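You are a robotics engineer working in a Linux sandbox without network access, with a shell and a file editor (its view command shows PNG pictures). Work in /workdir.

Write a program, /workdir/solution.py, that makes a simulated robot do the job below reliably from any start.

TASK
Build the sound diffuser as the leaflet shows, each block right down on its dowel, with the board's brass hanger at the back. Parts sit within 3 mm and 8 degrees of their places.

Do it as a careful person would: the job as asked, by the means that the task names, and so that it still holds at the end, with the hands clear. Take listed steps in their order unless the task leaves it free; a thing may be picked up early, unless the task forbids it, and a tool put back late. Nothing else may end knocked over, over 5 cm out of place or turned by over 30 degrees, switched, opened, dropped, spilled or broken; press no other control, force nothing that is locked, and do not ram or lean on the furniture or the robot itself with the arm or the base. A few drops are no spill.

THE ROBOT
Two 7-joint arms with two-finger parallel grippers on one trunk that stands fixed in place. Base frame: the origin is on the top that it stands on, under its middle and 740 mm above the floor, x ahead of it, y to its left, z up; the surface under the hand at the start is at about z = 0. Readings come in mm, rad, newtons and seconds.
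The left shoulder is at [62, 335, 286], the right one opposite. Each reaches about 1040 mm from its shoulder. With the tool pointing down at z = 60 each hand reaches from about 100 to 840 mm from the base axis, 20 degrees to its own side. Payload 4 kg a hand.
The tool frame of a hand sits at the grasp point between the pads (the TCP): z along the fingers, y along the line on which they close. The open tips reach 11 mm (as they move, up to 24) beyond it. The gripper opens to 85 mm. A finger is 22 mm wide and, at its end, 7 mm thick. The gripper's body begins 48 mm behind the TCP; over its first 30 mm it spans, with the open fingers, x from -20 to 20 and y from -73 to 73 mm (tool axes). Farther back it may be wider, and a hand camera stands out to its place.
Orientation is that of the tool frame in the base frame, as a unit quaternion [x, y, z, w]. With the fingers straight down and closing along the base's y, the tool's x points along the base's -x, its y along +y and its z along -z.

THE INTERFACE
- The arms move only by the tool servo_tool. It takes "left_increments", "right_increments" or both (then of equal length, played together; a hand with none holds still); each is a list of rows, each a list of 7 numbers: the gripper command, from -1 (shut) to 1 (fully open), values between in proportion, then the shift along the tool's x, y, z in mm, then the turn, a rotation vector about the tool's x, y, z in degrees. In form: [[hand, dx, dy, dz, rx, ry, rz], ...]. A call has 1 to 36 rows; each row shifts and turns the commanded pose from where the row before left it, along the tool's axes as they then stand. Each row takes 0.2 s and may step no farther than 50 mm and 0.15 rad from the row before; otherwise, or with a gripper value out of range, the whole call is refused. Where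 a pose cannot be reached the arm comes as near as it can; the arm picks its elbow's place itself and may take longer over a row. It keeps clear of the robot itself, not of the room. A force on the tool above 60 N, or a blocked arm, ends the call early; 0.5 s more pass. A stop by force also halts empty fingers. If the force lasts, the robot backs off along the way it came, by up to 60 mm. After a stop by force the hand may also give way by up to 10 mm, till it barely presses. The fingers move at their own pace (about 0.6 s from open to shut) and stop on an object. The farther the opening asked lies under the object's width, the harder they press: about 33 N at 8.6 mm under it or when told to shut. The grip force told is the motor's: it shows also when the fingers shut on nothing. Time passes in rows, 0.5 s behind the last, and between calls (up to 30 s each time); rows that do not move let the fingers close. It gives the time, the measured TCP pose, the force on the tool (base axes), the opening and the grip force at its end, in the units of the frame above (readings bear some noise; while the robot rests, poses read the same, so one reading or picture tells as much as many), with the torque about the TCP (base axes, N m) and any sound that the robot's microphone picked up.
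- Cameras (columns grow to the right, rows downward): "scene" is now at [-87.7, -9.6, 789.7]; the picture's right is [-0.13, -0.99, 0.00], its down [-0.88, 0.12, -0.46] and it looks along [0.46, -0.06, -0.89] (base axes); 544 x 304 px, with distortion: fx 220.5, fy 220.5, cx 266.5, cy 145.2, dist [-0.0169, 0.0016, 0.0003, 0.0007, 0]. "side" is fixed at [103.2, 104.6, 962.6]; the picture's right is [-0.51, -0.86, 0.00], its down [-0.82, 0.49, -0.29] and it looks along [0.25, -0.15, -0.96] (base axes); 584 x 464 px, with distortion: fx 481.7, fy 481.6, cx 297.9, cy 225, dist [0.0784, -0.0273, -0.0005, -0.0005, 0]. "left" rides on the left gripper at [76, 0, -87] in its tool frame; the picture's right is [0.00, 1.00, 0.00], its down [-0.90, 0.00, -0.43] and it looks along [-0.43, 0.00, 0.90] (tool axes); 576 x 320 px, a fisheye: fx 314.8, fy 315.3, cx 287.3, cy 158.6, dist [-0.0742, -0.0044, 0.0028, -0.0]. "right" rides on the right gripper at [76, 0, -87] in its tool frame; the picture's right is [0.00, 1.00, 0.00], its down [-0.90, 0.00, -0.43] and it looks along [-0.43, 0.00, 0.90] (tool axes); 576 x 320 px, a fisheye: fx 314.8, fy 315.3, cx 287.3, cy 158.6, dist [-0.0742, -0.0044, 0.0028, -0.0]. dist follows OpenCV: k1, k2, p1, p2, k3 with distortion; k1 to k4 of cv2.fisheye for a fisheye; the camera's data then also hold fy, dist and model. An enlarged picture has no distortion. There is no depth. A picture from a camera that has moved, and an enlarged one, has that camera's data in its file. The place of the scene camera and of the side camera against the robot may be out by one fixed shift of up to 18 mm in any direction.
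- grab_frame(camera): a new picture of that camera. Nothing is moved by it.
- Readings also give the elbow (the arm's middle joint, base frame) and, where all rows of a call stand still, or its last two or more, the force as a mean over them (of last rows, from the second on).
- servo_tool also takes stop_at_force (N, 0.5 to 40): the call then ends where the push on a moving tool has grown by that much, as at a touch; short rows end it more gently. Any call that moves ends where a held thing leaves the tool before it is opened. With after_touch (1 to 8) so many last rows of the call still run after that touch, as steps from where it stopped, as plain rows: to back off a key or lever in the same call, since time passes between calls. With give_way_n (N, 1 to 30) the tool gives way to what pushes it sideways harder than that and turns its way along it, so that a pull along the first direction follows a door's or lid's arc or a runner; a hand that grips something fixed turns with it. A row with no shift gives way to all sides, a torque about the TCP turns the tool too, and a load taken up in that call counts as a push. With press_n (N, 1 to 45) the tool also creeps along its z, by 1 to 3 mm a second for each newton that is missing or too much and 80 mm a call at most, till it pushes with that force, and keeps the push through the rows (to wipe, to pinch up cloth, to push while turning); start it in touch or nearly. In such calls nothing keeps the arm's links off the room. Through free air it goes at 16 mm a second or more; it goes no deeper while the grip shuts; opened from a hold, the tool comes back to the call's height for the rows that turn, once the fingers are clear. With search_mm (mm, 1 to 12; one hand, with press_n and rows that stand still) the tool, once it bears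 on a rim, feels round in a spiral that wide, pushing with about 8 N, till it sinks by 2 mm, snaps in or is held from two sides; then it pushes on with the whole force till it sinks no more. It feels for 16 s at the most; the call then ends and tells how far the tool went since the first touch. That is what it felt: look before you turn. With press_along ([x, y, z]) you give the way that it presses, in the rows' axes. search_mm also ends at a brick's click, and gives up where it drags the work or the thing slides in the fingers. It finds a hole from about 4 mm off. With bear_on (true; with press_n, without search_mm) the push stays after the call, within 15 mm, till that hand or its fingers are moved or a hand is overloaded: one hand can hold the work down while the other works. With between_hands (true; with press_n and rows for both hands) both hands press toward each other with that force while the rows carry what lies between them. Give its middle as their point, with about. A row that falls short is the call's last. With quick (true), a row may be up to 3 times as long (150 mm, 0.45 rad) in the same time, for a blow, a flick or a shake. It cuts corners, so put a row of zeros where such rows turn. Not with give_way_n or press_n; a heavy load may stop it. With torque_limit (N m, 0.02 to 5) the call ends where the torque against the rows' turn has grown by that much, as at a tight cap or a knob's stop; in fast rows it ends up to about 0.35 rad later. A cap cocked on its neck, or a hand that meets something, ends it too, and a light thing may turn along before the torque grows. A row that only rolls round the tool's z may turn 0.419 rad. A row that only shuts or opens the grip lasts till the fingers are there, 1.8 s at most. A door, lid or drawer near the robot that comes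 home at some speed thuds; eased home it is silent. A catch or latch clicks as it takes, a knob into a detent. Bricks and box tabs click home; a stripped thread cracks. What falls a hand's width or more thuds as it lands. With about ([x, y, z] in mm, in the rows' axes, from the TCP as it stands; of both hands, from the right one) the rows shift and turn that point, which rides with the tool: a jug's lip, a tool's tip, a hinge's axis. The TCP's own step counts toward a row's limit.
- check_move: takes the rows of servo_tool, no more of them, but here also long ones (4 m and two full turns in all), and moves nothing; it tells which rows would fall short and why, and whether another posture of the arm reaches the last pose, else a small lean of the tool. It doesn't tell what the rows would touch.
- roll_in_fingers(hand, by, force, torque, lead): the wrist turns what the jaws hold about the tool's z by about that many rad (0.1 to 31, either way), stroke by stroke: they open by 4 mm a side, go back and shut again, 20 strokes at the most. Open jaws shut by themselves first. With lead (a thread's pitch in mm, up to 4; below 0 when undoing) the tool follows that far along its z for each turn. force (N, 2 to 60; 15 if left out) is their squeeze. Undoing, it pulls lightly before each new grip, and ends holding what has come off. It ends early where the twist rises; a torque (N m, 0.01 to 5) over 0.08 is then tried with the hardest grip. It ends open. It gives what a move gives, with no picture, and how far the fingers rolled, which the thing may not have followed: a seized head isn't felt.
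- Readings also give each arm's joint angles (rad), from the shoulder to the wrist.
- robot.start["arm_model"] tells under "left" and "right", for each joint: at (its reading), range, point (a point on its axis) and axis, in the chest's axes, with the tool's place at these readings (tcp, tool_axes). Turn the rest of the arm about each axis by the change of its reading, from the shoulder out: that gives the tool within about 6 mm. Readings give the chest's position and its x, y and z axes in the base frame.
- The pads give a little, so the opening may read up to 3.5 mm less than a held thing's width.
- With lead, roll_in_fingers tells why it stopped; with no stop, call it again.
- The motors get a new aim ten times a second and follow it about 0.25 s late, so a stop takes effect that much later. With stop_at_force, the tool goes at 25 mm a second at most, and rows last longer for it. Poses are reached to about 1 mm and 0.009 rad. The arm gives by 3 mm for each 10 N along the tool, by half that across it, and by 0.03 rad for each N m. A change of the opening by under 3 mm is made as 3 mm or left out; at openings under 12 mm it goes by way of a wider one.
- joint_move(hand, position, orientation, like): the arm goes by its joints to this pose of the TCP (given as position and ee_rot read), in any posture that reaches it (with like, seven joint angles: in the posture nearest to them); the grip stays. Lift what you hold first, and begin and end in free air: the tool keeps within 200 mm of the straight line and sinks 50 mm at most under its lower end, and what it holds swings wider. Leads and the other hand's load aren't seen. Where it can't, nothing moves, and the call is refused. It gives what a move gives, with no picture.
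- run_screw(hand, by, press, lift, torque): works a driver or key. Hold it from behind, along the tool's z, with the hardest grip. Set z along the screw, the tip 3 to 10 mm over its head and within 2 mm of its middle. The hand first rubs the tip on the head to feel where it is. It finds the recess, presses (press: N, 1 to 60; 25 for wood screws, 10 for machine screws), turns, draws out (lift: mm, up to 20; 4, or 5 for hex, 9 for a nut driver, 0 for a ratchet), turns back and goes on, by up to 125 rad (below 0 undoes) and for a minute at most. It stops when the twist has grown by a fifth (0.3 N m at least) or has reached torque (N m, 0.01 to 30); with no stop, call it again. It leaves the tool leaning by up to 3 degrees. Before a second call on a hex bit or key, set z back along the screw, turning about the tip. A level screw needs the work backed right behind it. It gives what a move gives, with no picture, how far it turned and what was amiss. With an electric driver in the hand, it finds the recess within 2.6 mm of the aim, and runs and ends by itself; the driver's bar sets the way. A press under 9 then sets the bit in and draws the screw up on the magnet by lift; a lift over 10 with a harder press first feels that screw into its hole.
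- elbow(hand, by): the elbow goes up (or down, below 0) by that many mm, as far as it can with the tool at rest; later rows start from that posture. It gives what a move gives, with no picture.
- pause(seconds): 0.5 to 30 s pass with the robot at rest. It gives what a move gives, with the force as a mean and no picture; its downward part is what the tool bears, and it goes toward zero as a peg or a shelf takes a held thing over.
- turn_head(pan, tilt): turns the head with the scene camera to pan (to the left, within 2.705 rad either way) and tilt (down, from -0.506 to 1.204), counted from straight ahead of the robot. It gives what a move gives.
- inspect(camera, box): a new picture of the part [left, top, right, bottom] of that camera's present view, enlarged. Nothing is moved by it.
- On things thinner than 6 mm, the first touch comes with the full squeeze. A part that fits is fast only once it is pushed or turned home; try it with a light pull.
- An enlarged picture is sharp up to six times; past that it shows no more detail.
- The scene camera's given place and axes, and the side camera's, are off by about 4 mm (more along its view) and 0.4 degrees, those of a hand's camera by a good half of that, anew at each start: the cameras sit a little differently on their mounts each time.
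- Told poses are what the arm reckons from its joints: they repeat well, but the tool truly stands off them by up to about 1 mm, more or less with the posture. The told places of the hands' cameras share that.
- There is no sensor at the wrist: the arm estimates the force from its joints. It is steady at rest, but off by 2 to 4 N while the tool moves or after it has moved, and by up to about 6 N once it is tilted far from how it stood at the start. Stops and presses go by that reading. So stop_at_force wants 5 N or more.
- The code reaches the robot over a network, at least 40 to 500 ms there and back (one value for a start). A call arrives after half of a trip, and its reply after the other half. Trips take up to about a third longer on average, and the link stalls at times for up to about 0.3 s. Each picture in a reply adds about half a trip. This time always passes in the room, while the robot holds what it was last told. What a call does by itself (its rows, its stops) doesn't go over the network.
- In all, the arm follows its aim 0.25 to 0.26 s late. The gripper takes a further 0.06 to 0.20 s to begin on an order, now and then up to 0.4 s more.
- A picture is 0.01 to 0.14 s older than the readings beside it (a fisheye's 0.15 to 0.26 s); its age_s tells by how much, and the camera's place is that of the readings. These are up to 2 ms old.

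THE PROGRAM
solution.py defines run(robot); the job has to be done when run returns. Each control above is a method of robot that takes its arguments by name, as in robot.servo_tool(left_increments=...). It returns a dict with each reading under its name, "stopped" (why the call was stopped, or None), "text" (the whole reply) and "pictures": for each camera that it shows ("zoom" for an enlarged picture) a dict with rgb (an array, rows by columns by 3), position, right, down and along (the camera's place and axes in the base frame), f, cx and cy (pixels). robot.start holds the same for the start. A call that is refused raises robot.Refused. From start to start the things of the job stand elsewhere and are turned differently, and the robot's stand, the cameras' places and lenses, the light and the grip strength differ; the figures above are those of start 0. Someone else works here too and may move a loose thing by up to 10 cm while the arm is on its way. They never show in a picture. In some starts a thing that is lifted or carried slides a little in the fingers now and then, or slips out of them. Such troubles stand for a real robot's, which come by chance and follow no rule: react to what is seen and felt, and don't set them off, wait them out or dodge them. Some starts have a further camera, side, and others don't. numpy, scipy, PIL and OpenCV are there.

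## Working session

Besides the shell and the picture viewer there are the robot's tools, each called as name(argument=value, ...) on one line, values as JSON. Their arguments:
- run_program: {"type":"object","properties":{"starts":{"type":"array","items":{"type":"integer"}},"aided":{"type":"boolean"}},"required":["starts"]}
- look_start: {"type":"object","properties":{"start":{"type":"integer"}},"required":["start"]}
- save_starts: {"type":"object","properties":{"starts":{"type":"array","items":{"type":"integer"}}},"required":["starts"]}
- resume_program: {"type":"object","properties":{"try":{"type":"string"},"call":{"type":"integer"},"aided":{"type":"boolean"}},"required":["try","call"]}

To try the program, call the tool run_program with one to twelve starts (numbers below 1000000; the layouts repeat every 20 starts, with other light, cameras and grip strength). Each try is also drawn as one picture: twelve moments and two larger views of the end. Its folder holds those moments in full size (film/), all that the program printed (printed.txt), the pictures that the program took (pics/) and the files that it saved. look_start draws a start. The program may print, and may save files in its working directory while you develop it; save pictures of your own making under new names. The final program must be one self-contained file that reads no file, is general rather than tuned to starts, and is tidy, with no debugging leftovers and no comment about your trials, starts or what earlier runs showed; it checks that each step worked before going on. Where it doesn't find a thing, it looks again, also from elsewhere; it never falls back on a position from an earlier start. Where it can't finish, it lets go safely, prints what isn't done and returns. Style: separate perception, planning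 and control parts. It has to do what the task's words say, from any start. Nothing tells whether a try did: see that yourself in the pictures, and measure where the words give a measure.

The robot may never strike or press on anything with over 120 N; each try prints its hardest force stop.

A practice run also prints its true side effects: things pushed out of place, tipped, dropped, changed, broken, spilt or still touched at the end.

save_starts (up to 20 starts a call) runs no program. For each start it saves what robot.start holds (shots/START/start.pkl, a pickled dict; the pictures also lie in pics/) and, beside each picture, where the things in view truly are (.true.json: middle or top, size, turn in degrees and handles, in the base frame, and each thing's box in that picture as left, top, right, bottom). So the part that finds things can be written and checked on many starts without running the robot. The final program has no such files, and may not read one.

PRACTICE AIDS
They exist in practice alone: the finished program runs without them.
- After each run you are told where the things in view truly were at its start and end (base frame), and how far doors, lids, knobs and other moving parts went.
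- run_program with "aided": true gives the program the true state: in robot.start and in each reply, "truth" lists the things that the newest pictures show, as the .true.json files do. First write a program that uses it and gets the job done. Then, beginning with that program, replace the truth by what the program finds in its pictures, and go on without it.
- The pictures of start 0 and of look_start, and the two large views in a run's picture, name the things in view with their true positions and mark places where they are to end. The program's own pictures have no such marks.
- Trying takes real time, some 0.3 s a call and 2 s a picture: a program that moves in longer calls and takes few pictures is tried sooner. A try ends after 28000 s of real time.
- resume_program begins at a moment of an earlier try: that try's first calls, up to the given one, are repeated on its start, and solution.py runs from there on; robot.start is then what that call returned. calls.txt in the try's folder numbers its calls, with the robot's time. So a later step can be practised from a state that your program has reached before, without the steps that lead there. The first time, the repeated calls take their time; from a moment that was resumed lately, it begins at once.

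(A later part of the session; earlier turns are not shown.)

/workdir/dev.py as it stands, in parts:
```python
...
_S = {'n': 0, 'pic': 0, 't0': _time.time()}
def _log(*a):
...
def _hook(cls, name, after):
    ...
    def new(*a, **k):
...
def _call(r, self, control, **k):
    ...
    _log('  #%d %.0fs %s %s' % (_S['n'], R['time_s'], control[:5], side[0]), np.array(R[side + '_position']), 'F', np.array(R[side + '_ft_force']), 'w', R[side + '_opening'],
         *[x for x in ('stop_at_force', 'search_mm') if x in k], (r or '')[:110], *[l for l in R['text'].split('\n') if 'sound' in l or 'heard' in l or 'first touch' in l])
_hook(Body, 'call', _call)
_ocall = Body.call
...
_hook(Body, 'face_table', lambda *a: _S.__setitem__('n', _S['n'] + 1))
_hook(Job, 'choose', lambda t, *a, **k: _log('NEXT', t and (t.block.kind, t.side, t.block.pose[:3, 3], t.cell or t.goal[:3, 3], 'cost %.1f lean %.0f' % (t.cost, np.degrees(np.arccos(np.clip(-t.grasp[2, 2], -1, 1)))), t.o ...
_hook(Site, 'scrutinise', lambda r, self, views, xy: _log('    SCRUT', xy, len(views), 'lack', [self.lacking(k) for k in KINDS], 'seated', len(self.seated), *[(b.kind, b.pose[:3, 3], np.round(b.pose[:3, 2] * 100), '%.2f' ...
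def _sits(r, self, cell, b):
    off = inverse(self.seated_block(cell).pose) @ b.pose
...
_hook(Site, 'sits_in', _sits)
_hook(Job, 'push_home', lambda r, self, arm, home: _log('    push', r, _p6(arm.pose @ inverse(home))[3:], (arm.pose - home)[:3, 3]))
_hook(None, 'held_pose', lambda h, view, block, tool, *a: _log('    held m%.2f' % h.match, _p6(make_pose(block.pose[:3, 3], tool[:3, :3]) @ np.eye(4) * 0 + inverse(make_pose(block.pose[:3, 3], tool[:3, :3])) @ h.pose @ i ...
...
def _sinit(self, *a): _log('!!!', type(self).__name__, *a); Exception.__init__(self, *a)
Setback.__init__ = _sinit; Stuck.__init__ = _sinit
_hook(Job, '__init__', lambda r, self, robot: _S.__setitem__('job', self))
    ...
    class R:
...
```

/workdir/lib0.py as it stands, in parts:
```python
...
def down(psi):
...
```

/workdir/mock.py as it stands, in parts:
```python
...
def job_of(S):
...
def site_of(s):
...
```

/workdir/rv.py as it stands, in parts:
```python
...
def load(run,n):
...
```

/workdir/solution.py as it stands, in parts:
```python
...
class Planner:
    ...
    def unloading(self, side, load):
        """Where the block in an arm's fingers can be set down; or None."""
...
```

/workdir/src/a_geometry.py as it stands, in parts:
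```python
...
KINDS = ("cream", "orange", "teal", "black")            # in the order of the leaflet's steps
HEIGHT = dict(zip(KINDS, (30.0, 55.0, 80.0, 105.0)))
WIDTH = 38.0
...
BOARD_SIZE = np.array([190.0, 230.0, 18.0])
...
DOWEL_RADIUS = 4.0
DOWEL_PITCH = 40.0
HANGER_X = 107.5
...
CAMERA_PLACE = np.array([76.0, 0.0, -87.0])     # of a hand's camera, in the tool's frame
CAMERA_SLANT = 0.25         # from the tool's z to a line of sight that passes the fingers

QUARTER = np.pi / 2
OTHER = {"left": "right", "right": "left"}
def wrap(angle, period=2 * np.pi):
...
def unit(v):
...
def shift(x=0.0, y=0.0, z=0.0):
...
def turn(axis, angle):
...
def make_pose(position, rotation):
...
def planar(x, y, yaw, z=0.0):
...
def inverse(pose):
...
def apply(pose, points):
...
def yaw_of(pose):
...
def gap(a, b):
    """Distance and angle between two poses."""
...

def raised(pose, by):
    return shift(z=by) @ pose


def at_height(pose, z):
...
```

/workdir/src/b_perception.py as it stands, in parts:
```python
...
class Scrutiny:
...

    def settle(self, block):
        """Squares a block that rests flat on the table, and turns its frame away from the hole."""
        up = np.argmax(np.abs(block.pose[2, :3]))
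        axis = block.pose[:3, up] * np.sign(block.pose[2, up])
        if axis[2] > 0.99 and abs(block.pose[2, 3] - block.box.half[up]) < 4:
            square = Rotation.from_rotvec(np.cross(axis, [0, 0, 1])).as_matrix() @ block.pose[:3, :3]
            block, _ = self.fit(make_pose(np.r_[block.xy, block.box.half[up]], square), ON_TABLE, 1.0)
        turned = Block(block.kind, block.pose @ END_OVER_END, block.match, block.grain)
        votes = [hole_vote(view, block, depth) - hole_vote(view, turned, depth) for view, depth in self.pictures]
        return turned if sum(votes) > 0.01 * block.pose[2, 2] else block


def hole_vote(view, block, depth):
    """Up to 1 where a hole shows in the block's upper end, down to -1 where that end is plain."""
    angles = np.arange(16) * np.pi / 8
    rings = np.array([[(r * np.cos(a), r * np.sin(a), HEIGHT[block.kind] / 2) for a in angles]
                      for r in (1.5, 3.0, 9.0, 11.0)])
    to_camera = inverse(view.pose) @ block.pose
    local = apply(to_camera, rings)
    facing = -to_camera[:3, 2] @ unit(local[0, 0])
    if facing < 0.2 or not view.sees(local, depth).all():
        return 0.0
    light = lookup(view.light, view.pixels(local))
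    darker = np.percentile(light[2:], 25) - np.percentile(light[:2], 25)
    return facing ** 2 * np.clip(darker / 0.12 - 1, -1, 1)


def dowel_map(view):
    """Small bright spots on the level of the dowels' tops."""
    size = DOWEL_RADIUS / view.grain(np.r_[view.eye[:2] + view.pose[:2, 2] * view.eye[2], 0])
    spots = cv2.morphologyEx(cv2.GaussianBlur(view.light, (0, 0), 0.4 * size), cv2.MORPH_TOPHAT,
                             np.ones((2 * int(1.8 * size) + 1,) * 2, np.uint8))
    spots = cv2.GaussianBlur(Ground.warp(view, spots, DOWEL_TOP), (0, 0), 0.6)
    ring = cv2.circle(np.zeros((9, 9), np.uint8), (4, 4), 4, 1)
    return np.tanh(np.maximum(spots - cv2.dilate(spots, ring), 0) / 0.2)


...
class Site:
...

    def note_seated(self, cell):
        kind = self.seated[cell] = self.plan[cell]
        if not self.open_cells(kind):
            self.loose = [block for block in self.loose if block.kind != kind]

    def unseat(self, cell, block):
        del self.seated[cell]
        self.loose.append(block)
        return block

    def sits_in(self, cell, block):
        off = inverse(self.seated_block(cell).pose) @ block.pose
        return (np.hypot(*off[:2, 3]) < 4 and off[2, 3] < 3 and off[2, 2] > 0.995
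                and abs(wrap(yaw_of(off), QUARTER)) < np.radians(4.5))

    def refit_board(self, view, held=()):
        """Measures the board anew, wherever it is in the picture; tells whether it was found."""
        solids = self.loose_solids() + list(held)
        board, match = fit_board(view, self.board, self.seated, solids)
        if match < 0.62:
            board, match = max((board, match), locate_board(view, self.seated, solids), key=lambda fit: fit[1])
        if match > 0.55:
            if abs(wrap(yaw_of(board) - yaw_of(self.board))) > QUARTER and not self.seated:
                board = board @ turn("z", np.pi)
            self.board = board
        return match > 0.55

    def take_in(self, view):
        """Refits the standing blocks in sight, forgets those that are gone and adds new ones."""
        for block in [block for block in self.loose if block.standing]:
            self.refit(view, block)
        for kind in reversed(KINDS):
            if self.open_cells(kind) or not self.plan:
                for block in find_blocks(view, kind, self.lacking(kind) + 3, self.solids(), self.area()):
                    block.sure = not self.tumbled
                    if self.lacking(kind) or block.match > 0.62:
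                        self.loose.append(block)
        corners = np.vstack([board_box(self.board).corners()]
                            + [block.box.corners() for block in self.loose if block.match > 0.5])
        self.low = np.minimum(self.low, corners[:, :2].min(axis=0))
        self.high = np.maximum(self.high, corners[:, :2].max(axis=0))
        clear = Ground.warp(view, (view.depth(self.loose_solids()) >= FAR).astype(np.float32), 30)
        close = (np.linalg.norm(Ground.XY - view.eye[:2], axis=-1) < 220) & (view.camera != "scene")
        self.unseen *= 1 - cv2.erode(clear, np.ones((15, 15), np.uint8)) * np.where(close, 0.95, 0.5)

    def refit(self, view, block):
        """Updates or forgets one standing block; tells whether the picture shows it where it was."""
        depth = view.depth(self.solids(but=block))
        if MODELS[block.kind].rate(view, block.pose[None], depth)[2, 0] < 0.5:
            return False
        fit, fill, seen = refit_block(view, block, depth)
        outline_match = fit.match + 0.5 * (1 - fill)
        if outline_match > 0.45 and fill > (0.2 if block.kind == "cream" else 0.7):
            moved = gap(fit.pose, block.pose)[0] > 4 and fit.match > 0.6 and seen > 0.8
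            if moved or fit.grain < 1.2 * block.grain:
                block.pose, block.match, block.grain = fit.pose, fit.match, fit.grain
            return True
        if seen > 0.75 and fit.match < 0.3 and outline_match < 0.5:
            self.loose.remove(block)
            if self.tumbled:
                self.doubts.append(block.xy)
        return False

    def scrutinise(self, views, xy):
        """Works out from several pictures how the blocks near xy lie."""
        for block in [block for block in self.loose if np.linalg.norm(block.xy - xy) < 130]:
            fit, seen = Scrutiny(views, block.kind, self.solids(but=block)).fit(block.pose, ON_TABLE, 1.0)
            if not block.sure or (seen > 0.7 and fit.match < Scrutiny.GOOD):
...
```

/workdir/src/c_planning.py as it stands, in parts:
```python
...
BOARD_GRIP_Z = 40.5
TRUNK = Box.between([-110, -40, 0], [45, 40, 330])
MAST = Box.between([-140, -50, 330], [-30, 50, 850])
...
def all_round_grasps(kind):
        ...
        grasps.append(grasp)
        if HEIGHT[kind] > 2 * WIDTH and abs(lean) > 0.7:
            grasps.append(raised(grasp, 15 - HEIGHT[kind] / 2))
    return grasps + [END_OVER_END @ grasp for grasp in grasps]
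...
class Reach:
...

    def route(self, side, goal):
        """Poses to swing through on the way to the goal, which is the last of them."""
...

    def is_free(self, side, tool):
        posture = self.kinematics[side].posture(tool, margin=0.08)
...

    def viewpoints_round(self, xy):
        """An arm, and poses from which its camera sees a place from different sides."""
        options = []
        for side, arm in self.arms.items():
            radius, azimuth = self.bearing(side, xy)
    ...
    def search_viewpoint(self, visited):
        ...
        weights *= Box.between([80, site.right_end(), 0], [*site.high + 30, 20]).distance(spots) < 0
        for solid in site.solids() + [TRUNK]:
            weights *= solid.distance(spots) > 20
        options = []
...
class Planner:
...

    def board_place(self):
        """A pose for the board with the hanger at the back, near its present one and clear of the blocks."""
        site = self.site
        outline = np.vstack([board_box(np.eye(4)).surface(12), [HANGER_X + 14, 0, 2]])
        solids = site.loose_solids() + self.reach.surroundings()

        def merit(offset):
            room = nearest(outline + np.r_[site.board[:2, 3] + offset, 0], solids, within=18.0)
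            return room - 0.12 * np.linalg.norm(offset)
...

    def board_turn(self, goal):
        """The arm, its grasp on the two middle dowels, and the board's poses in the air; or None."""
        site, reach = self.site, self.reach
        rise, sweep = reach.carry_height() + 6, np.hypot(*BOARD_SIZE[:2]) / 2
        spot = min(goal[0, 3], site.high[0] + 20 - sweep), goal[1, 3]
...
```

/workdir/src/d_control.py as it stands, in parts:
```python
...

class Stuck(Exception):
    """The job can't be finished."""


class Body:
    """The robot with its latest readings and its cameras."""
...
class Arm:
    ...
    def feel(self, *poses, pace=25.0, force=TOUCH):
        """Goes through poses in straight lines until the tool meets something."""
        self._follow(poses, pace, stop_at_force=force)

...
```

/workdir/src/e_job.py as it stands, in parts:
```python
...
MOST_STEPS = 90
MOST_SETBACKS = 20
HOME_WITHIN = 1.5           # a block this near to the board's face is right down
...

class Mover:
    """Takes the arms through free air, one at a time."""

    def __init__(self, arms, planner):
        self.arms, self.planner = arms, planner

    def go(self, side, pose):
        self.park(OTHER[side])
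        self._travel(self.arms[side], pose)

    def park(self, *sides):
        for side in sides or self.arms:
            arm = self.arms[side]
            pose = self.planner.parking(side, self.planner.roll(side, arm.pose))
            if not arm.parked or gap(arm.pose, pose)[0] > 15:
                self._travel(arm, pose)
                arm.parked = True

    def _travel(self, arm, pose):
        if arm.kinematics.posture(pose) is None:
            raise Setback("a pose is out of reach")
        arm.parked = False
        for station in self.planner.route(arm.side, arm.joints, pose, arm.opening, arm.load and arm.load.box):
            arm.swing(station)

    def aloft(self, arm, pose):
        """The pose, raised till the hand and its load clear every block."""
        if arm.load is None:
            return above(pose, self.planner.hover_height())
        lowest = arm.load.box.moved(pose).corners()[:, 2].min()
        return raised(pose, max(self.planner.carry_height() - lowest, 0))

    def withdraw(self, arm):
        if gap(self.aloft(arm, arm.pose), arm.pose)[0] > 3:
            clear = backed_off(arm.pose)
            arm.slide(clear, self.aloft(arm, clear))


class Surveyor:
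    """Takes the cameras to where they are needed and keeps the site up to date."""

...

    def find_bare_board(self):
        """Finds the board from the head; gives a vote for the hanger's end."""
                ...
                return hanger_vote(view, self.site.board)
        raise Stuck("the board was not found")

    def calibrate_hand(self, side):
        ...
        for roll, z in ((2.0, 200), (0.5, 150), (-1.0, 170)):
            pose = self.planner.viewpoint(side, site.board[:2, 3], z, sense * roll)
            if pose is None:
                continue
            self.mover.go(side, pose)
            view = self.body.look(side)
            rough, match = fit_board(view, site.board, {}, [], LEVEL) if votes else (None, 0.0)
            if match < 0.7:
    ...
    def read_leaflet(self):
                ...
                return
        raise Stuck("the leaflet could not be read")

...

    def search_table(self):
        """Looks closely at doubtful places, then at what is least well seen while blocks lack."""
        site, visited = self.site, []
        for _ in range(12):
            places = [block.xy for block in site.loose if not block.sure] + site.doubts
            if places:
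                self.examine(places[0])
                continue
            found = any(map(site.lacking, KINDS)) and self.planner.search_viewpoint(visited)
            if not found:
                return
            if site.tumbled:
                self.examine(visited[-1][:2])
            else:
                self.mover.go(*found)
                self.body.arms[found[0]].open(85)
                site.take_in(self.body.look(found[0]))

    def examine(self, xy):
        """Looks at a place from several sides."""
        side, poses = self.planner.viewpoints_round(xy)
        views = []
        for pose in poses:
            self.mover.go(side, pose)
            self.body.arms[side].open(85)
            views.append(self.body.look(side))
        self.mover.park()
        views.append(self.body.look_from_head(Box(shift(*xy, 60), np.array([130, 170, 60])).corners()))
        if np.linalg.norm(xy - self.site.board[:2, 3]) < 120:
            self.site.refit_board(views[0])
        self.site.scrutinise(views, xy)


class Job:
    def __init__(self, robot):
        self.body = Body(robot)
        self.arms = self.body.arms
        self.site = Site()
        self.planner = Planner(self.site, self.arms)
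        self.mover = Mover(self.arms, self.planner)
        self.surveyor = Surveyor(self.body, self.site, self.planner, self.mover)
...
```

```bash
cd /workdir && python - <<'E'
p='src/b_perception.py';s=open(p).read()
a=s.index('    def settle(self, block):');b=s.index('def dowel_map')
s=s[:a]+'''    def settle(self, block):
        """Squares a block that rests flat on the table."""
        up = np.argmax(np.abs(block.pose[2, :3]))
        axis = block.pose[:3, up] * np.sign(block.pose[2, up])
        if axis[2] > 0.99 and abs(block.pose[2, 3] - block.box.half[up]) < 4:
            square = Rotation.from_rotvec(np.cross(axis, [0, 0, 1])).as_matrix() @ block.pose[:3, :3]
            block, _ = self.fit(make_pose(np.r_[block.xy, block.box.half[up]], square), ON_TABLE, 1.0)
        return block


def hole_vote(view, block, solids):
    """Up to 1 where a hole shows in the block's upper end, down to -1 where that end is plain."""
    across = np.arange(-14, 14.1, 0.5)
    x, y = np.meshgrid(across, across)
    radius = np.hypot(x, y)
    to_camera = inverse(view.pose) @ block.pose
    local = apply(to_camera, np.dstack([x, y, np.full_like(x, HEIGHT[block.kind] / 2)]))
    facing = -to_camera[:3, 2] @ unit(local.mean(axis=(0, 1)))
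    if facing < 0.3 or not view.sees(local, view.depth(solids))[radius < 12].all():
        return 0.0
    light = cv2.GaussianBlur(np.log(lookup(view.rgb, view.pixels(local)).mean(axis=2) + 8), (0, 0), 1.5)
    around = (8.5 < radius) & (radius < 12)
    blemish = np.abs(light - np.median(light[around]))
    contrast = np.percentile(blemish[radius < 6], 92) - np.percentile(blemish[around], 75)
    return min(facing / 0.3 - 1, 1) * np.clip(contrast / 0.13 - 1, -1, 1)


def ends_vote(views, block, solids):
    """Above zero where the block's frame points away from the hole, as it should."""
    turned = Block(block.kind, block.pose @ END_OVER_END)
    return sum(hole_vote(view, turned, solids) - hole_vote(view, block, solids) for view in views)


'''+s[b:]
a=s.index('    def note_seated');b=s.index('    def refit_board')
s=s[:a]+'''    def note_seated(self, cell):
        kind = self.seated[cell] = self.plan[cell]
        if not self.open_cells(kind):
            self.loose = [block for block in self.loose if block.kind != kind]

    def forget(self, block):
        if block.cell:
            del self.seated[block.cell]
        else:
            self.loose.remove(block)

    def note_taken(self, block):
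        """A block has been lifted; what leant on it may have settled."""
        self.forget(block)
        for other in self.loose:
            other.sure &= other.flat or overlap(other.box, [block.box]) < -8

    def note_fall(self, xy):
        self.tumbled = True
        self.doubts.insert(0, xy)

    def check_seat(self, views, cell):
        """Tells whether the pictures agree that a block is seated; if not, it no longer counts as such."""
        block = self.seated_block(cell)
        scrutiny = Scrutiny(views, block.kind, self.solids(but=block))
        (match,), (seen,) = scrutiny.rate(block.pose[None], blur=2.0)
        if seen < 0.5 + 0.15 * len(views):
            return True
        fit, _ = scrutiny.fit(block.pose, LEVEL, 1.5)
        off = inverse(block.pose) @ fit.pose
        amiss = np.hypot(*off[:2, 3]) > 5 or off[2, 3] > 7 or abs(wrap(yaw_of(off), QUARTER)) > np.radians(6)
        if fit.match > 0.3 and not (amiss and fit.match > match + 0.1):
            return True
        self.forget(block)
        return False

'''+s[b:]
a=s.index('    def take_in(self');
s=s[:a]+'''    def take_in(self, view):
        """Refits the blocks in sight, forgets those that are gone and adds new ones that stand."""
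        for block in [block for block in self.loose if block.flat]:
            self.refit(view, block)
        for kind in reversed(KINDS):
            if self.open_cells(kind) or not self.plan:
                for block in find_blocks(view, kind, self.lacking(kind) + 3, self.solids(), self.area()):
                    block.sure = not self.tumbled
                    if self.lacking(kind) or block.match > 0.62:
                        self.loose.append(block)
        if not self.tumbled:
            corners = np.vstack([board_box(self.board).corners()]
                                + [block.box.corners() for block in self.loose if block.match > 0.5])
            self.low = np.minimum(self.low, corners[:, :2].min(axis=0))
            self.high = np.maximum(self.high, corners[:, :2].max(axis=0))
        clear = Ground.warp(view, (view.depth(self.loose_solids()) >= FAR).astype(np.float32), 30)
        close = (np.linalg.norm(Ground.XY - view.eye[:2], axis=-1) < 220) & (view.camera != "scene")
        self.unseen *= 1 - cv2.erode(clear, np.ones((15, 15), np.uint8)) * np.where(close, 0.95, 0.5)

    def refit(self, view, block, anew=False):
        """Updates or forgets a loose block; tells whether it is where it was, or None if it is hidden."""
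        depth = view.depth(self.solids(but=block))
        if MODELS[block.kind].rate(view, block.pose[None], depth)[2, 0] < 0.5:
            return None
        fit, fill, seen = refit_block(view, block, depth)
        outline_match = fit.match + 0.5 * (1 - fill)
        if outline_match > 0.45 and fill > (0.2 if block.kind == "cream" else 0.7):
            moved = gap(fit.pose, block.pose)[0] > 4 and fit.match > 0.6 and seen > 0.8
            if anew or moved or fit.grain < 1.2 * block.grain:
                block.pose, block.match, block.grain = fit.pose, fit.match, fit.grain
            return True
        if seen > 0.75 and fit.match < 0.3 and outline_match < 0.5:
            self.forget(block)
            if self.tumbled:
                self.doubts.append(block.xy)
        return False

    def scrutinise(self, views, xy):
        """Works out from several pictures how the blocks near xy lie; gives those that are new."""
        for block in [block for block in self.loose if np.linalg.norm(block.xy - xy) < 130]:
            fit, seen = Scrutiny(views, block.kind, self.solids(but=block)).fit(block.pose, ON_TABLE, 1.0)
            if not block.sure or (seen > 0.7 and fit.match < Scrutiny.GOOD):
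                self.forget(block)
            elif seen > 0.7:
                block.pose, block.match, block.grain = fit.pose, fit.match, fit.grain
        strays = self.find_strays(views, xy)
        if not all([self.check_seat(views, cell) for cell in list(self.seated)]):
            strays += self.find_strays(views, xy)
        self.doubts = [place for place in self.doubts if np.linalg.norm(place - xy) > 70]
        self.unseen[np.linalg.norm(Ground.XY - xy, axis=-1) < 120] *= 0.1
        return strays

    def find_strays(self, views, xy):
        strays = []
        for kind in reversed(KINDS):
            while self.lacking(kind):
                known = [block.box for block in self.all_blocks() if block.kind == kind]
                block = Scrutiny(views, kind, self.solids()).find(xy, known)
                if block is None:
                    break
                self.loose.append(block)
                strays.append(block)
        return strays


'''
open(p,'w').write(s)

p='src/a_geometry.py';s=open(p).read()
s=s.replace("CAMERA_SLANT = 0.25         # from the tool's z to a line of sight that passes the fingers","CAMERA_SLANT = 0.445                            # of its line of sight from the tool's z")
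open(p,'w').write(s)

p='src/c_planning.py';s=open(p).read()
a=s.index('    def route(self');b=s.index('    def is_free')
s=s[:a]+'''    def detours(self, side, start, goal):
        """Yields lists of poses by way of which an arm might go, the plainest first."""
        (r0, a0), (r1, a1) = (self.bearing(side, pose[:2, 3]) for pose in (start, goal))
        r0, r1 = np.clip([r0, r1], 290, 660)
        rolls = [self.roll(side, pose) for pose in (start, goal)]
        inward = -0.4 if side == "left" else 0.5
        yield []
        for rise in (20, 70, 150):
            z = max(start[2, 3], goal[2, 3]) + rise
            yield [self.polar(side, (r0 + r1) / 2, (a0 + a1) / 2, z, np.mean(rolls))]
            yield [self.polar(side, r1, a1, z, rolls[0])]
            yield [self.polar(side, r0, a0, z, rolls[1])]
            yield [raised(start, rise), raised(goal, rise)]
            in_the_open = [self.polar(side, 380, inward, max(z, 300), roll) for roll in rolls]
            yield in_the_open
            yield [raised(start, rise), *in_the_open, raised(goal, rise)]

    def route(self, side, goal):
        """Poses to swing through on the way to the goal, which is the last of them; or None."""
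        arm, kinematics = self.arms[side], self.kinematics[side]
        if kinematics.posture(goal) is None:
            return None
        points = np.vstack([hand_points(round(arm.opening))[::2]] + ([arm.load.box.surface(15)] if arm.load else []))
        solids = self.site.solids() if self.site.board is not None else []

        def room(posture):
            return np.minimum(self.clearances(side, posture, points, solids), 12.0)

        needed = np.minimum(room(arm.joints), room(kinematics.posture(goal))) - 3
        best, best_lack = None, 8.0
        for detour in self.detours(side, kinematics.forward(arm.joints)[2], goal):
            postures = [arm.joints] + [kinematics.posture(pose) for pose in detour + [goal]]
            if any(posture is None for posture in postures):
                continue
            path = np.vstack([np.linspace(a, b, 3 + int(np.abs(a - b) @ [14, 14, 8, 10, 6, 8, 3]))
                              for a, b in zip(postures, postures[1:])])
            lack = np.maximum(needed - np.min([room(posture) for posture in path], axis=0), 0) @ [1, 0.2]
            if lack < best_lack - 1:
                best, best_lack = detour + [goal], lack
            if best_lack <= 1:
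                break
        return best

'''+s[b:]
s=s.replace('''    def viewpoints_round(self''','''    def viewpoints_of_ends(self, block):
        """For each end of a block that a hand's camera can get a good look at, the arm and its pose."""
        solids = self.site.solids(but=block)
        sides = sorted(self.arms, key=lambda side: self.arms[side].parked)
        for normal in (block.pose[:3, 2], -block.pose[:3, 2]):
            end = block.pose[:3, 3] + normal * HEIGHT[block.kind] / 2
            for aside, elevation, side in itertools.product((0, 0.4, -0.4, 0.7, -0.7), (0.75, 1.0, 0.5, 1.2), sides):
                tool = self.aimed_at(side, end, np.arctan2(normal[1], normal[0]) + aside, elevation)
                eye = end if tool is None else apply(tool, CAMERA_PLACE)
                if unit(eye - end) @ normal > 0.5 and nearest(np.linspace(end, eye, 60), solids) > 9:
                    yield side, tool
                    break

    def viewpoints_round(self''')
s=s.replace('''        for solid in site.solids() + [TRUNK]:
            weights''','''        for solid in (site.loose_solids() if site.tumbled else site.solids()) + [TRUNK]:
            weights''')
a=s.index("        rise, sweep = reach.carry");b=s.index("        options = []\n        for side, heading")
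s=s[:a]+'''        if self.can_slew_board(goal):
            stations = [raised(site.board, 4), raised(goal, 4)]
        else:
            rise, sweep = reach.carry_height() + 6, np.hypot(*BOARD_SIZE[:2]) / 2
            spot = min(goal[0, 3], site.high[0] + 20 - sweep), goal[1, 3]
            stations = [raised(site.board, rise), planar(*spot, yaw_of(site.board), rise),
                        planar(*spot, 0, rise), raised(goal, rise)]
'''+s[b:]
s=s.replace('''    def board_turn(self''','''    def can_slew_board(self, goal):
        """Whether the board gets to the goal without being lifted over anything."""
        site = self.site
        way = np.linspace(*(np.r_[pose[:2, 3], yaw_of(pose)] for pose in (site.board, goal)), 20)
        return nearest(np.vstack([apply(planar(*place), BOARD_OUTLINE) for place in way]), site.loose_solids()) > 4

    def board_turn(self''')
s=s.replace("""        outline = np.vstack([board_box(np.eye(4)).surface(12), [HANGER_X + 14, 0, 2]])
""","").replace("nearest(outline + np.r_","nearest(BOARD_OUTLINE + np.r_").replace("TRUNK = Box","BOARD_OUTLINE = np.vstack([board_box(np.eye(4)).surface(12), [HANGER_X + 14, 0, 2]])\nTRUNK = Box")
open(p,'w').write(s)

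p='src/e_job.py';s=open(p).read()
a=s.index('class Mover');b=s.index('    def find_bare_board')
s=s[:a]+'''class Mover:
    """Takes the arms through free air, one at a time."""

    def __init__(self, arms, reach):
        self.arms, self.reach = arms, reach

    def go(self, side, pose):
        self.park(OTHER[side])
        self._travel(self.arms[side], pose)

    def park(self, *sides):
        for side in sides or self.arms:
            arm = self.arms[side]
            pose = self.reach.parking(side, self.reach.roll(side, arm.pose))
            if not arm.parked or gap(arm.pose, pose)[0] > 15:
                self._travel(arm, pose)
                arm.parked = True

    def _travel(self, arm, pose):
        stations = self.reach.route(arm.side, pose)
        if stations is None:
            raise Setback(f"the {arm.side} arm has no free way")
        arm.parked = False
        for station in stations:
            arm.swing(station)

    def withdraw(self, arm):
        if gap(self.reach.aloft(arm.pose, arm.load), arm.pose)[0] > 3:
            clear = backed_off(arm.pose)
            arm.slide(clear, self.reach.aloft(clear, arm.load))


class Surveyor:
    """Takes the cameras to where they are needed and keeps the site up to date."""

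    def __init__(self, body, site, reach, mover):
        self.body, self.site, self.reach, self.mover = body, site, reach, mover
        self.surveyed = False

    def survey(self):
        self.mover.park()
        self.body.face_table()
        self.body.calibration = Calibration()
        votes = self.find_bare_board() + self.calibrate_hand("right")
        self.look_over_table()
        self.read_leaflet()
        self.look_over_table()
        votes += self.calibrate_hand("left")
        if abs(votes) < 0.5:
            raise Setback("the board's hanger was not found")
        if votes < 0:
            self.site.board = self.site.board @ turn("z", np.pi)
        self.surveyed = True
        self.search_table()

    def look_from(self, side, pose):
        self.mover.go(side, pose)
        self.body.arms[side].open(85)
        return self.body.look(side)

'''+s[b:]
s=s.replace('raise Stuck("the board was not found")','raise Setback("the board was not found")').replace('raise Stuck("the leaflet','raise Setback("the leaflet')
s=s.replace('''            self.mover.go(side, pose)
            view = self.body.look(side)
            rough''','''            view = self.look_from(side, pose)
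            rough''').replace("self.planner.roll","self.reach.roll").replace("self.planner.viewpoint(","self.reach.viewpoint(")
a=s.index('    def search_table');
s=s[:a]+'''    def search_table(self):
        """Looks closely at doubtful places, then at what is least well seen while blocks lack."""
        site, visited = self.site, []
        for _ in range(12):
            places = site.doubts + [block.xy for block in site.loose if not block.sure]
            if places:
                self.examine(places[0])
                continue
            found = any(map(site.lacking, KINDS)) and self.reach.search_viewpoint(visited)
            if not found:
                return
            if site.tumbled:
                self.examine(visited[-1][:2])
            else:
                site.take_in(self.look_from(*found))

    def examine(self, xy):
        """Looks at a place from several sides."""
        site = self.site
        side, poses = self.reach.viewpoints_round(xy)
        views = [self.look_from(side, pose) for pose in poses]
        self.mover.park()
        views.append(self.body.look_from_head(Box(shift(*xy, 60), np.array([130, 170, 60])).corners()))
        if np.linalg.norm(xy - site.board[:2, 3]) < 120:
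            site.refit_board(views[0])
        for block in site.scrutinise(views, xy):
            self.tell_ends(block, views)

    def tell_ends(self, block, views):
        """Turns a block's frame away from its hole, after a look at its ends if need be."""
        solids = self.site.solids(but=block) + self.site.dowels()
        votes, viewpoints = ends_vote(views, block, solids), self.reach.viewpoints_of_ends(block)
        while abs(votes) < 0.7 and (viewpoint := next(viewpoints, None)):
            view = self.look_from(*viewpoint)
            fit, _ = Scrutiny(views + [view], block.kind, solids).fit(block.pose, ON_TABLE, 0.5)
            votes += 1.5 * ends_vote([view], fit, solids)
        if votes + 0.01 * block.pose[2, 2] < 0:
            block.pose = block.pose @ END_OVER_END


class Job:
    def __init__(self, robot):
        self.body = Body(robot)
        self.arms = self.body.arms
        self.site = Site()
        self.reach = Reach(self.site, self.arms)
        self.planner = Planner(self.site, self.reach)
        self.mover = Mover(self.arms, self.reach)
        self.surveyor = Surveyor(self.body, self.site, self.reach, self.mover)

    def run(self):
        setbacks, upset, most_seated = 0, False, 0
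        for _ in range(MOST_STEPS):
            try:
                if upset:
                    self.free_hands()
                if not self.surveyor.surveyed:
                    self.surveyor.survey()
                elif upset:
                    self.surveyor.look_again()
                upset = False
                if self.step():
                    return
                if len(self.site.seated) > most_seated:
                    setbacks, most_seated = 0, len(self.site.seated)
            except Setback as setback:
                setbacks, upset = setbacks + 1, True
                if setbacks > MOST_SETBACKS:
                    raise
                print(f"Looking again: {setback}.")
        raise Setback("it takes too many steps")

    def step(self):
        """Does the next thing that the leaflet asks for; tells whether the diffuser is finished."""
        site, planner = self.site, self.planner
        askew = 0 if site.seated else np.degrees(abs(yaw_of(site.board)))
        if askew > 12 or (askew > 5 and planner.can_slew_board(planner.board_place())):
            self.turn_board()
        elif site.next_kind():
            self.move_a_block()
        else:
            self.surveyor.examine(site.board[:2, 3])
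            return site.next_kind() is None
        return False

    def turn_board(self):
        """Lifts the board by its two middle dowels and turns the hanger to the back."""
        site, goal = self.site, self.planner.board_place()
        way = self.planner.board_turn(goal)
        if way is None:
            raise Setback("the board can't be turned")
        side, grasp, stations = way
        arm, planned = self.arms[side], site.board
        self.mover.go(side, self.reach.aloft(planned @ grasp))
        arm.open(BOARD_OPENING)
        if not site.refit_board(self.body.look(side)) or gap(site.board, planned)[0] > 5:
            raise Setback("the board is not where it was")
        self.grip(arm, site.board @ grasp, DOWEL_PITCH + 2 * DOWEL_RADIUS)
        tumbled, site.tumbled = site.tumbled, True
        arm.slide(stations[0] @ grasp, pace=10)
        for station in stations[1:]:
            if not is_near(arm.pose, station @ grasp, 4, 0.05):
                arm.swing(station @ grasp)
        arm.feel(raised(goal @ grasp, -3), force=TOUCH + 3)
        if arm.pose[2, 3] > BOARD_GRIP_Z + 11:
            raise Setback("the board did not come down on the table")
        arm.open(BOARD_OPENING)
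        site.board, site.tumbled = goal, tumbled
        self.mover.withdraw(arm)
        view = self.body.look(side)
        if not site.refit_board(view) or hanger_vote(view, site.board) < -0.2:
            raise Setback("the board does not lie as it was put")

    def move_a_block(self):
        transfer, kind = self.planner.next_transfer(), self.site.next_kind()
        if transfer is None:
            self.site.tumbled = True
            raise Setback(f"no {kind} block is in reach" if self.site.blocks(kind) else f"a {kind} block is missing")
        if not transfer.block.sure:
            self.surveyor.examine(transfer.block.xy)
            return
        arm = self.arms[transfer.side]
        self.planner.failed.append(transfer)
        self.pick(arm, transfer)
        if transfer.cell:
            self.insert(arm, transfer.cell, transfer.goal)
        else:
            self.set_down(arm, transfer.goal)
        self.planner.failed.pop()

    def grip(self, arm, tool, width):
        arm.feel(at_height(backed_off(tool), arm.pose[2, 3]), backed_off(tool), tool)
        if gap(arm.pose, tool)[0] > 3:
            raise Setback("the hand met something on its way down")
        opening = arm.opening
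        arm.shut()
        if not arm.holds(width):
            arm.open(opening)
            raise Setback("the fingers did not close on the part")

    def pick(self, arm, transfer):
        block = transfer.block
        self.mover.go(arm.side, self.reach.aloft(raised(backed_off(block.pose @ transfer.grasp), 15)))
        arm.open(transfer.opening)
        self.confirm(transfer, self.body.look(arm.side))
        block.sure = False
        self.grip(arm, block.pose @ transfer.grasp, WIDTH)
        self.site.note_taken(block)
        arm.load = Block(block.kind, inverse(transfer.grasp))
        arm.load.pose[[0, 2], 3] = (inverse(arm.pose) @ block.pose)[[0, 2], 3]
        arm.slide(raised(arm.pose, 8), self.reach.aloft(raised(arm.pose, 20), arm.load))
        self.check_load(arm)

    def confirm(self, transfer, view):
        """Measures the block once more from above, and sees that the hand still has room."""
        site, block = self.site, transfer.block
        planned = block.pose
        if block.cell:
            site.refit_board(view)
            block.pose = site.seated_block(block.cell).pose
            return
        there = site.refit(view, block, anew=True)
        block.sure = there or (there is None and block.grain < 1.5)
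        site.take_in(view)
        hand = apply(block.pose @ transfer.grasp, hand_points(transfer.opening))
        if not block.sure or gap(block.pose, planned)[0] > 15 or nearest(hand, site.solids(but=block)) < 0.5:
            raise Setback("the blocks do not stand where they did")
        if site.tumbled and ends_vote([view], block, site.solids(but=block)) < -0.7:
            block.pose = block.pose @ END_OVER_END
            raise Setback("a block has its hole at the other end")

    @staticmethod
    def check_load(arm):
        if not arm.holds(WIDTH):
            raise Setback("a block slipped out of the fingers")

    def sight_load(self, arm):
        """Measures how the block sits in the fingers; gives the picture."""
        self.check_load(arm)
        view = self.body.look(arm.side)
        held = held_pose(view, Block(arm.load.kind, arm.pose @ arm.load.pose), arm.pose)
        arm.load.pose = inverse(arm.pose) @ held.pose
        return view

    def line_up(self, arm, goal):
        """Brings the held block over its dowel; gives the tool's pose for the block right down."""
        site = self.site
        home = site.board @ goal @ inverse(arm.load.pose)
        for look in range(3):
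            if not is_near(arm.pose, at_height(home, arm.pose[2, 3]), 12, 0.15):
                self.mover.go(arm.side, self.reach.aloft(home, arm.load))
            elif look:
                break
            view = self.sight_load(arm)
            if not site.refit_board(view, [arm.load.box.moved(arm.pose)]):
                raise Setback("the board is not where it was")
            home = site.board @ goal @ inverse(arm.load.pose)
        return home

    def insert(self, arm, cell, goal):
        """Puts the held block on its dowel; where it catches, measures again and tries round about."""
        for radius, pecks in ((0.0, 0), (1.5, 4), (2.8, 6)):
            home = self.line_up(arm, goal)
            offsets = [shift(radius * np.cos(a), radius * np.sin(a))
                       for a in np.linspace(0, 2 * np.pi, pecks, endpoint=False) + np.pi / 4]
            if any(self.push_home(arm, offset @ home) for offset in [np.eye(4)] + offsets):
                self.release_in(arm, cell)
                return
            arm.slide(self.reach.aloft(arm.pose, arm.load))
        self.site.doubts.append(arm.pose[:2, 3])
        raise Setback("a block did not go down on its dowel")

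    def push_home(self, arm, home):
        """Lowers the block till it bears; unless it is right down, lifts it off again by a little."""
        def proud():
            self.check_load(arm)
            return arm.pose[2, 3] - home[2, 3]

        arm.feel(at_height(home, arm.pose[2, 3]), raised(home, -3))
        if HOME_WITHIN < proud() < IN_THE_MOUTH:
            arm.feel(raised(arm.pose, -proud() - 3), pace=2.0, force=2 * TOUCH)
        if proud() <= HOME_WITHIN:
            return True
        arm.slide(raised(arm.pose, 5))
        return False

    def release_in(self, arm, cell):
        """Lets go of a block on its dowel and sees that it stays there."""
        site = self.site
        arm.open(NARROW)
        arm.load = None
        site.note_seated(cell)
        arm.slide(raised(arm.pose, 8), self.reach.aloft(raised(arm.pose, 60)))
        view = self.body.look(arm.side)
        if not site.refit_board(view) or not site.check_seat([view], cell):
            site.note_fall(site.seated_block(cell).xy)
            raise Setback("a block does not seem to sit right")

    def set_down(self, arm, goal):
        self.mover.go(arm.side, self.reach.aloft(goal @ inverse(arm.load.pose), arm.load))
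        self.sight_load(arm)
        tool = goal @ inverse(arm.load.pose)
        arm.feel(at_height(tool, arm.pose[2, 3]), raised(tool, -1.5))
        self.check_load(arm)
        if arm.pose[2, 3] > tool[2, 3] + 15:
            self.site.doubts.append(goal[:2, 3])
            raise Setback("a block met something on its way down")
        block = Block(arm.load.kind, goal, grain=1.0)
        block.sure = block.standing
        self.site.loose.append(block)
        arm.open(NARROW)
        arm.load = None
        self.mover.withdraw(arm)

    def free_hands(self):
        """Sets down whatever is still held and takes the hands up out of the way."""
        for arm in self.arms.values():
            if arm.load and arm.holds(WIDTH):
                self.unload(arm)
            if arm.grip < -0.99 and arm.opening > 25:
                self.let_go(arm)
            if arm.load:
                arm.load = None
                self.site.note_fall(arm.pose[:2, 3])
            self.mover.withdraw(arm)

    def unload(self, arm):
        for goal in self.planner.unloading(arm):
            try:
                self.mover.withdraw(arm)
                self.set_down(arm, goal)
            except Setback as setback:
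                print(f"The block could not be set down: {setback}.")
            if not arm.holds(WIDTH):
                return

    @staticmethod
    def let_go(arm):
        """Lowers what the fingers hold till it bears, and opens them."""
        arm.feel(at_height(arm.pose, fingertip(arm.opening) + 5), force=TOUCH + 3)
        arm.open(min(arm.opening + 10, 85))

    def give_up(self, reason):
        try:
            self.free_hands()
            self.mover.park()
        except Setback as setback:
            print(f"The hands could not be taken clear: {setback}.")
        print(f"The diffuser is not finished: {reason}.")
        for kind in KINDS:
            for row, column in self.site.open_cells(kind):
                print(f"Not fitted: the {kind} block in row {row + 1} from the hanger, column {column + 1}.")


def run(robot):
    job = Job(robot)
    try:
        job.run()
    except Setback as reason:
        job.give_up(reason)
    else:
        print("The diffuser is built.")
'''
s=s.replace("MOST_SETBACKS = 20","MOST_SETBACKS = 9           # without another block being seated")
open(p,'w').write(s)
p='src/c_planning.py';s=open(p).read()
s=s.replace('''    def board_place(self):''','''    def unloading(self, arm):
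        """A few poses, at different places, in which the block in an arm's fingers can be set down."""
        block, places = Block(arm.load.kind, arm.pose @ arm.load.pose), {}
        for lying in (False, True):
            puts = self.puts(arm.side, self.table_goals(block, lying), inverse(arm.load.pose), self.site.solids())
            for _, _, tool, _ in sorted(puts, key=lambda put: put[0]):
                goal = tool @ arm.load.pose
                places.setdefault(tuple(np.round(goal[:2, 3])), goal)
        return list(places.values())[:3]

    def board_place(self):''')
s=s.replace("abs(lean) > 0.7:\n            grasps.append(raised","abs(lean) > 1.0:\n            grasps.append(raised")
open(p,'w').write(s)
p='src/a_geometry.py';s=open(p).read()
s=s.replace('''def raised(pose''','''def is_near(a, b, distance, angle):
    return bool(np.all(np.array(gap(a, b)) <= (distance, angle)))


def raised(pose''')
open(p,'w').write(s)
p='src/d_control.py';s=open(p).read()
s=s.replace('''class Stuck(Exception):
    """The job can't be finished."""


''','').replace("self._follow(poses, pace, stop_at_force=force)","self._follow(poses, pace, stop_at_force=float(force + 3 * tilt(self.pose)))")
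open(p,'w').write(s)
p='dev.py';s=open(p).read()
s=s.replace("; Stuck.__init__ = _sinit","")
a=s.index("_hook(Job, 'choose'");b=s.index("_hook(Site, 'scrutinise'")
s=s[:a]+"""_hook(Planner, 'next_transfer', lambda t, *a, **k: _log('NEXT', t and (t.block.kind, t.side, t.block.pose[:3, 3], np.round(t.block.pose[:3, 2] * 10), t.cell or t.goal[:3, 3], 'cost %.1f lean %.0f' % (t.cost, np.degrees(tilt(t.block.pose @ t.grasp))), t.opening)))
_hook(None, 'ends_vote', lambda r, views, b, s: (len(views) > 1 or r < .5 or not b.standing) and _log('    ENDS %.2f' % r, len(views), np.round(b.pose[:3, 2] * 10)))
_hook(Reach, 'route', lambda r, *a: r and len(r) > 1 and _log('    route', len(r)))
"""+s[b:]
a=s.index("def _sits(");b=s.index("_hook(Job, 'push_home'")
s=s[:a]+"_hook(Site, 'check_seat', lambda r, self, views, cell: r or _log('    UNSEAT', cell))\n"+s[b:]
s=s.replace("*[x for x in ('stop_at_force', 'search_mm') if x in k],","*[x for x in ('stop_at_force', 'search_mm') if x in k], *(['JOINTS', np.round(R[side + '_joint angles'], 2).tolist(), np.round(k['like'], 2).tolist(), _S.get(side)] if 'like' in k and np.abs(np.subtract(R[side + '_joint angles'], k['like'])).max() > .15 else []),")
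s=s.replace("_hook(Body, 'call', _call)","    _S[side] = np.round(R[side + '_joint angles'], 2).tolist()\n_hook(Body, 'call', _call)")
open(p,'w').write(s)
E
cat > drop.py <<'E'
_rng = np.random.default_rng(int(_time.time() * 1000) % 100000 + _os.getpid())
_when = {k: _rng.integers(0, 5) for k in KINDS}
_oins = Job.insert
def _ins(self, arm, cell, goal):
    k = arm.load.kind; _when[k] -= 1
    if _when[k] != -1: return _oins(self, arm, cell, goal)
    over = self.reach.aloft(self.site.board @ goal @ inverse(arm.load.pose), arm.load); f = _rng.uniform(.1, 1)
    self.mover.go(arm.side, arm.kinematics.forward(arm.kinematics.posture(arm.pose, 0) * (1 - f) + f * arm.kinematics.posture(over))[2])
    _log('DROP', k, f); arm.open(47); arm.shut(); self.check_load(arm)
Job.insert = _ins
MOST_STEPS = 55; MOST_SETBACKS = 5
E
sed -i 's/lean (\\d+)",seg)/lean (\\d+)",seg)/' an.py; ./build.sh dev drop.py; cat > t3.py <<'E'
from mock import *
for k in KINDS:
    hp=np.vstack([b.surface(4) for b in hand_boxes(38) if b.pose[2,3]<-20 and abs(b.pose[1,3])<26 or b.pose[2,3]<-60])
    print(k,[round(nearest(apply(g,hp),[Block(k,np.eye(4)).box])) for g in all_round_grasps(k)][:19])
for s in(1,4,19,7,16):
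    S=site_of(s);J=job_of(S);g=J.planner.board_place();print(s,np.degrees(yaw_of(S.board)),(g-S.board)[:2,3],J.planner.can_slew_board(g))
E
python t3.py; python --version
```

```text
cream [26, 23, 21, 20, 20, 22, 24, 22, 20, 20, 21, 23, 26, 26, 23, 21, 20, 20, 22]
orange [26, 23, 21, 20, 20, 22, 24, 22, 20, 20, 21, 23, 26, 26, 23, 21, 20, 20, 22]
teal [26, 26, 23, 19, 21, 10, 20, 20, 22, 24, 22, 20, 20, 21, 10, 23, 19, 26, 26]
black [26, 26, 23, 19, 21, 10, 20, 20, 22, 24, 22, 20, 20, 21, 10, 23, 19, 26, 26]
1 7.535430646887914 [-6.  0.] True
4 8.48549486041903 [0. 0.] False
19 6.545243162206238 [0. 0.] True
7 4.772692167509089 [0. 0.] True
16 4.713438972840415 [0. 0.] True
Python 3.13.15
```

```bash
cd /workdir && cat > t3.py <<'E'
from mock import *
S=site_of(4);J=job_of(S);g=J.planner.board_place()
way = np.linspace(*(np.r_[pose[:2, 3], yaw_of(pose)] for pose in (S.board, g)), 8)
print([round(nearest(apply(planar(*p), BOARD_OUTLINE), S.loose_solids()),1) for p in way])
print([o for o in itertools.product(range(-18,19,3),repeat=2) if J.planner.can_slew_board(shift(*o)@g)])
E
python t3.py; python -c "
from tr import truth
for s in (1,4,19): print([t for t in truth(s) if 'board' in t['name']])"
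```

```text
[np.float64(-2.8), np.float64(-2.8), np.float64(-2.8), np.float64(-2.8), np.float64(-2.8), np.float64(-2.8), np.float64(-2.8), np.float64(-2.8)]
[]
[{'name': 'dowel board', 'centre': [386.0, -32.0, 16.0], 'size': [230.0, 215.0, 31.0], 'yaw': -83.0, 'tilt': 0, 'foot_top_z': [0.0, 31.0], 'box': [53, -67, 274, 133]}]
[{'name': 'dowel board', 'centre': [361.0, -29.0, 16.0], 'size': [230.0, 215.0, 31.0], 'yaw': -82.0, 'tilt': 0, 'foot_top_z': [0.0, 31.0], 'box': [45, -140, 294, 64]}]
[{'name': 'dowel board', 'centre': [299.0, -76.0, 16.0], 'size': [230.0, 215.0, 31.0], 'yaw': -83.0, 'tilt': 0, 'foot_top_z': [0.0, 31.0], 'box': [120, -143, 341, 2]}]
```

look_start(start=4)

```text
time_s: 0.0
left_position: [535.7, 89.3, 260.7]
left_ee_rot: [0.0, 1.0, 0.0, -0.001]
left_ft_force: [0.0, 0.0, 0.0]
left_torque: [0.0, 0.0, 0.0]
left_opening: 85.2
left_finger_force: 0.0
left_joint angles: [0.19, 0.628, -0.525, 1.21, 0.304, 1.381, 2.454]
left_elbow: [301.1, 289.9, 628.1]
right_position: [529.7, -359.8, 265.6]
right_ee_rot: [-0.001, 1.0, 0.0, 0.001]
right_ft_force: [0.0, 0.0, 0.0]
right_torque: [0.0, 0.0, 0.0]
right_opening: 85.2
right_finger_force: 0.1
right_joint angles: [0.543, 0.546, 1.0, 1.485, -0.463, 1.363, -2.655]
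right_elbow: [254.9, -222.0, 642.9]
chest position: [0.1, 0.1, 285.7]
chest axes: [[1.0, 0.0004, 0.0], [-0.0004, 1.0, 0.0], [0.0, 0.0, 1.0]]
head pan, tilt: [0.077, 1.127]
pictures: runs/012_start4/pics/000_scene.png, runs/012_start4/pics/000_right.png, runs/012_start4/pics/000_left.png, runs/012_start4/pics/000_side.png
```

```bash
cd /workdir && python mont.py v/a.png 1 2 runs/012_start4/pics/000_scene.png; python -c "
from mock import *
S=site_of(4)
for b in S.loose: print(b.kind,b.xy,round(b.match,2),round(b.grain,2),end='; ')"
```

```text
black [ 473.58 -204.34] 0.81 2.08; black [ 508.84 -293.91] 0.66 1.87; teal [ 390.42 -202.37] 0.8 1.72; teal [ 368.56 -370.73] 0.72 1.79; teal [ 405.64 -278.07] 0.73 2.27; orange [ 340.12 -271.27] 0.73 1.72; orange [ 208.85 -351.03] 0.71 1.68; orange [ 290.93 -209.46] 0.68 1.65; cream [ 251.19 -412.36] 0.76 1.95; cream [ 139.45 -197.96] 0.78 0.74; black [476.64 154.64] 0.65 1.78; teal [395.84 196.78] 0.82 1.88; teal [388.14 137.83] 0.66 1.7; orange [328.9 141. ] 0.77 1.67; orange [326.67 204.28] 0.76 1.69; cream [224.9  236.55] 0.72 0.81; black [ 493.73 -358.95] 0.62 1.89; black [459.6  223.02] 0.74 2.96; cream [147.82 264.34] 0.68 0.87; cream [298.35 -80.3 ] 0.68 0.79; 
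```

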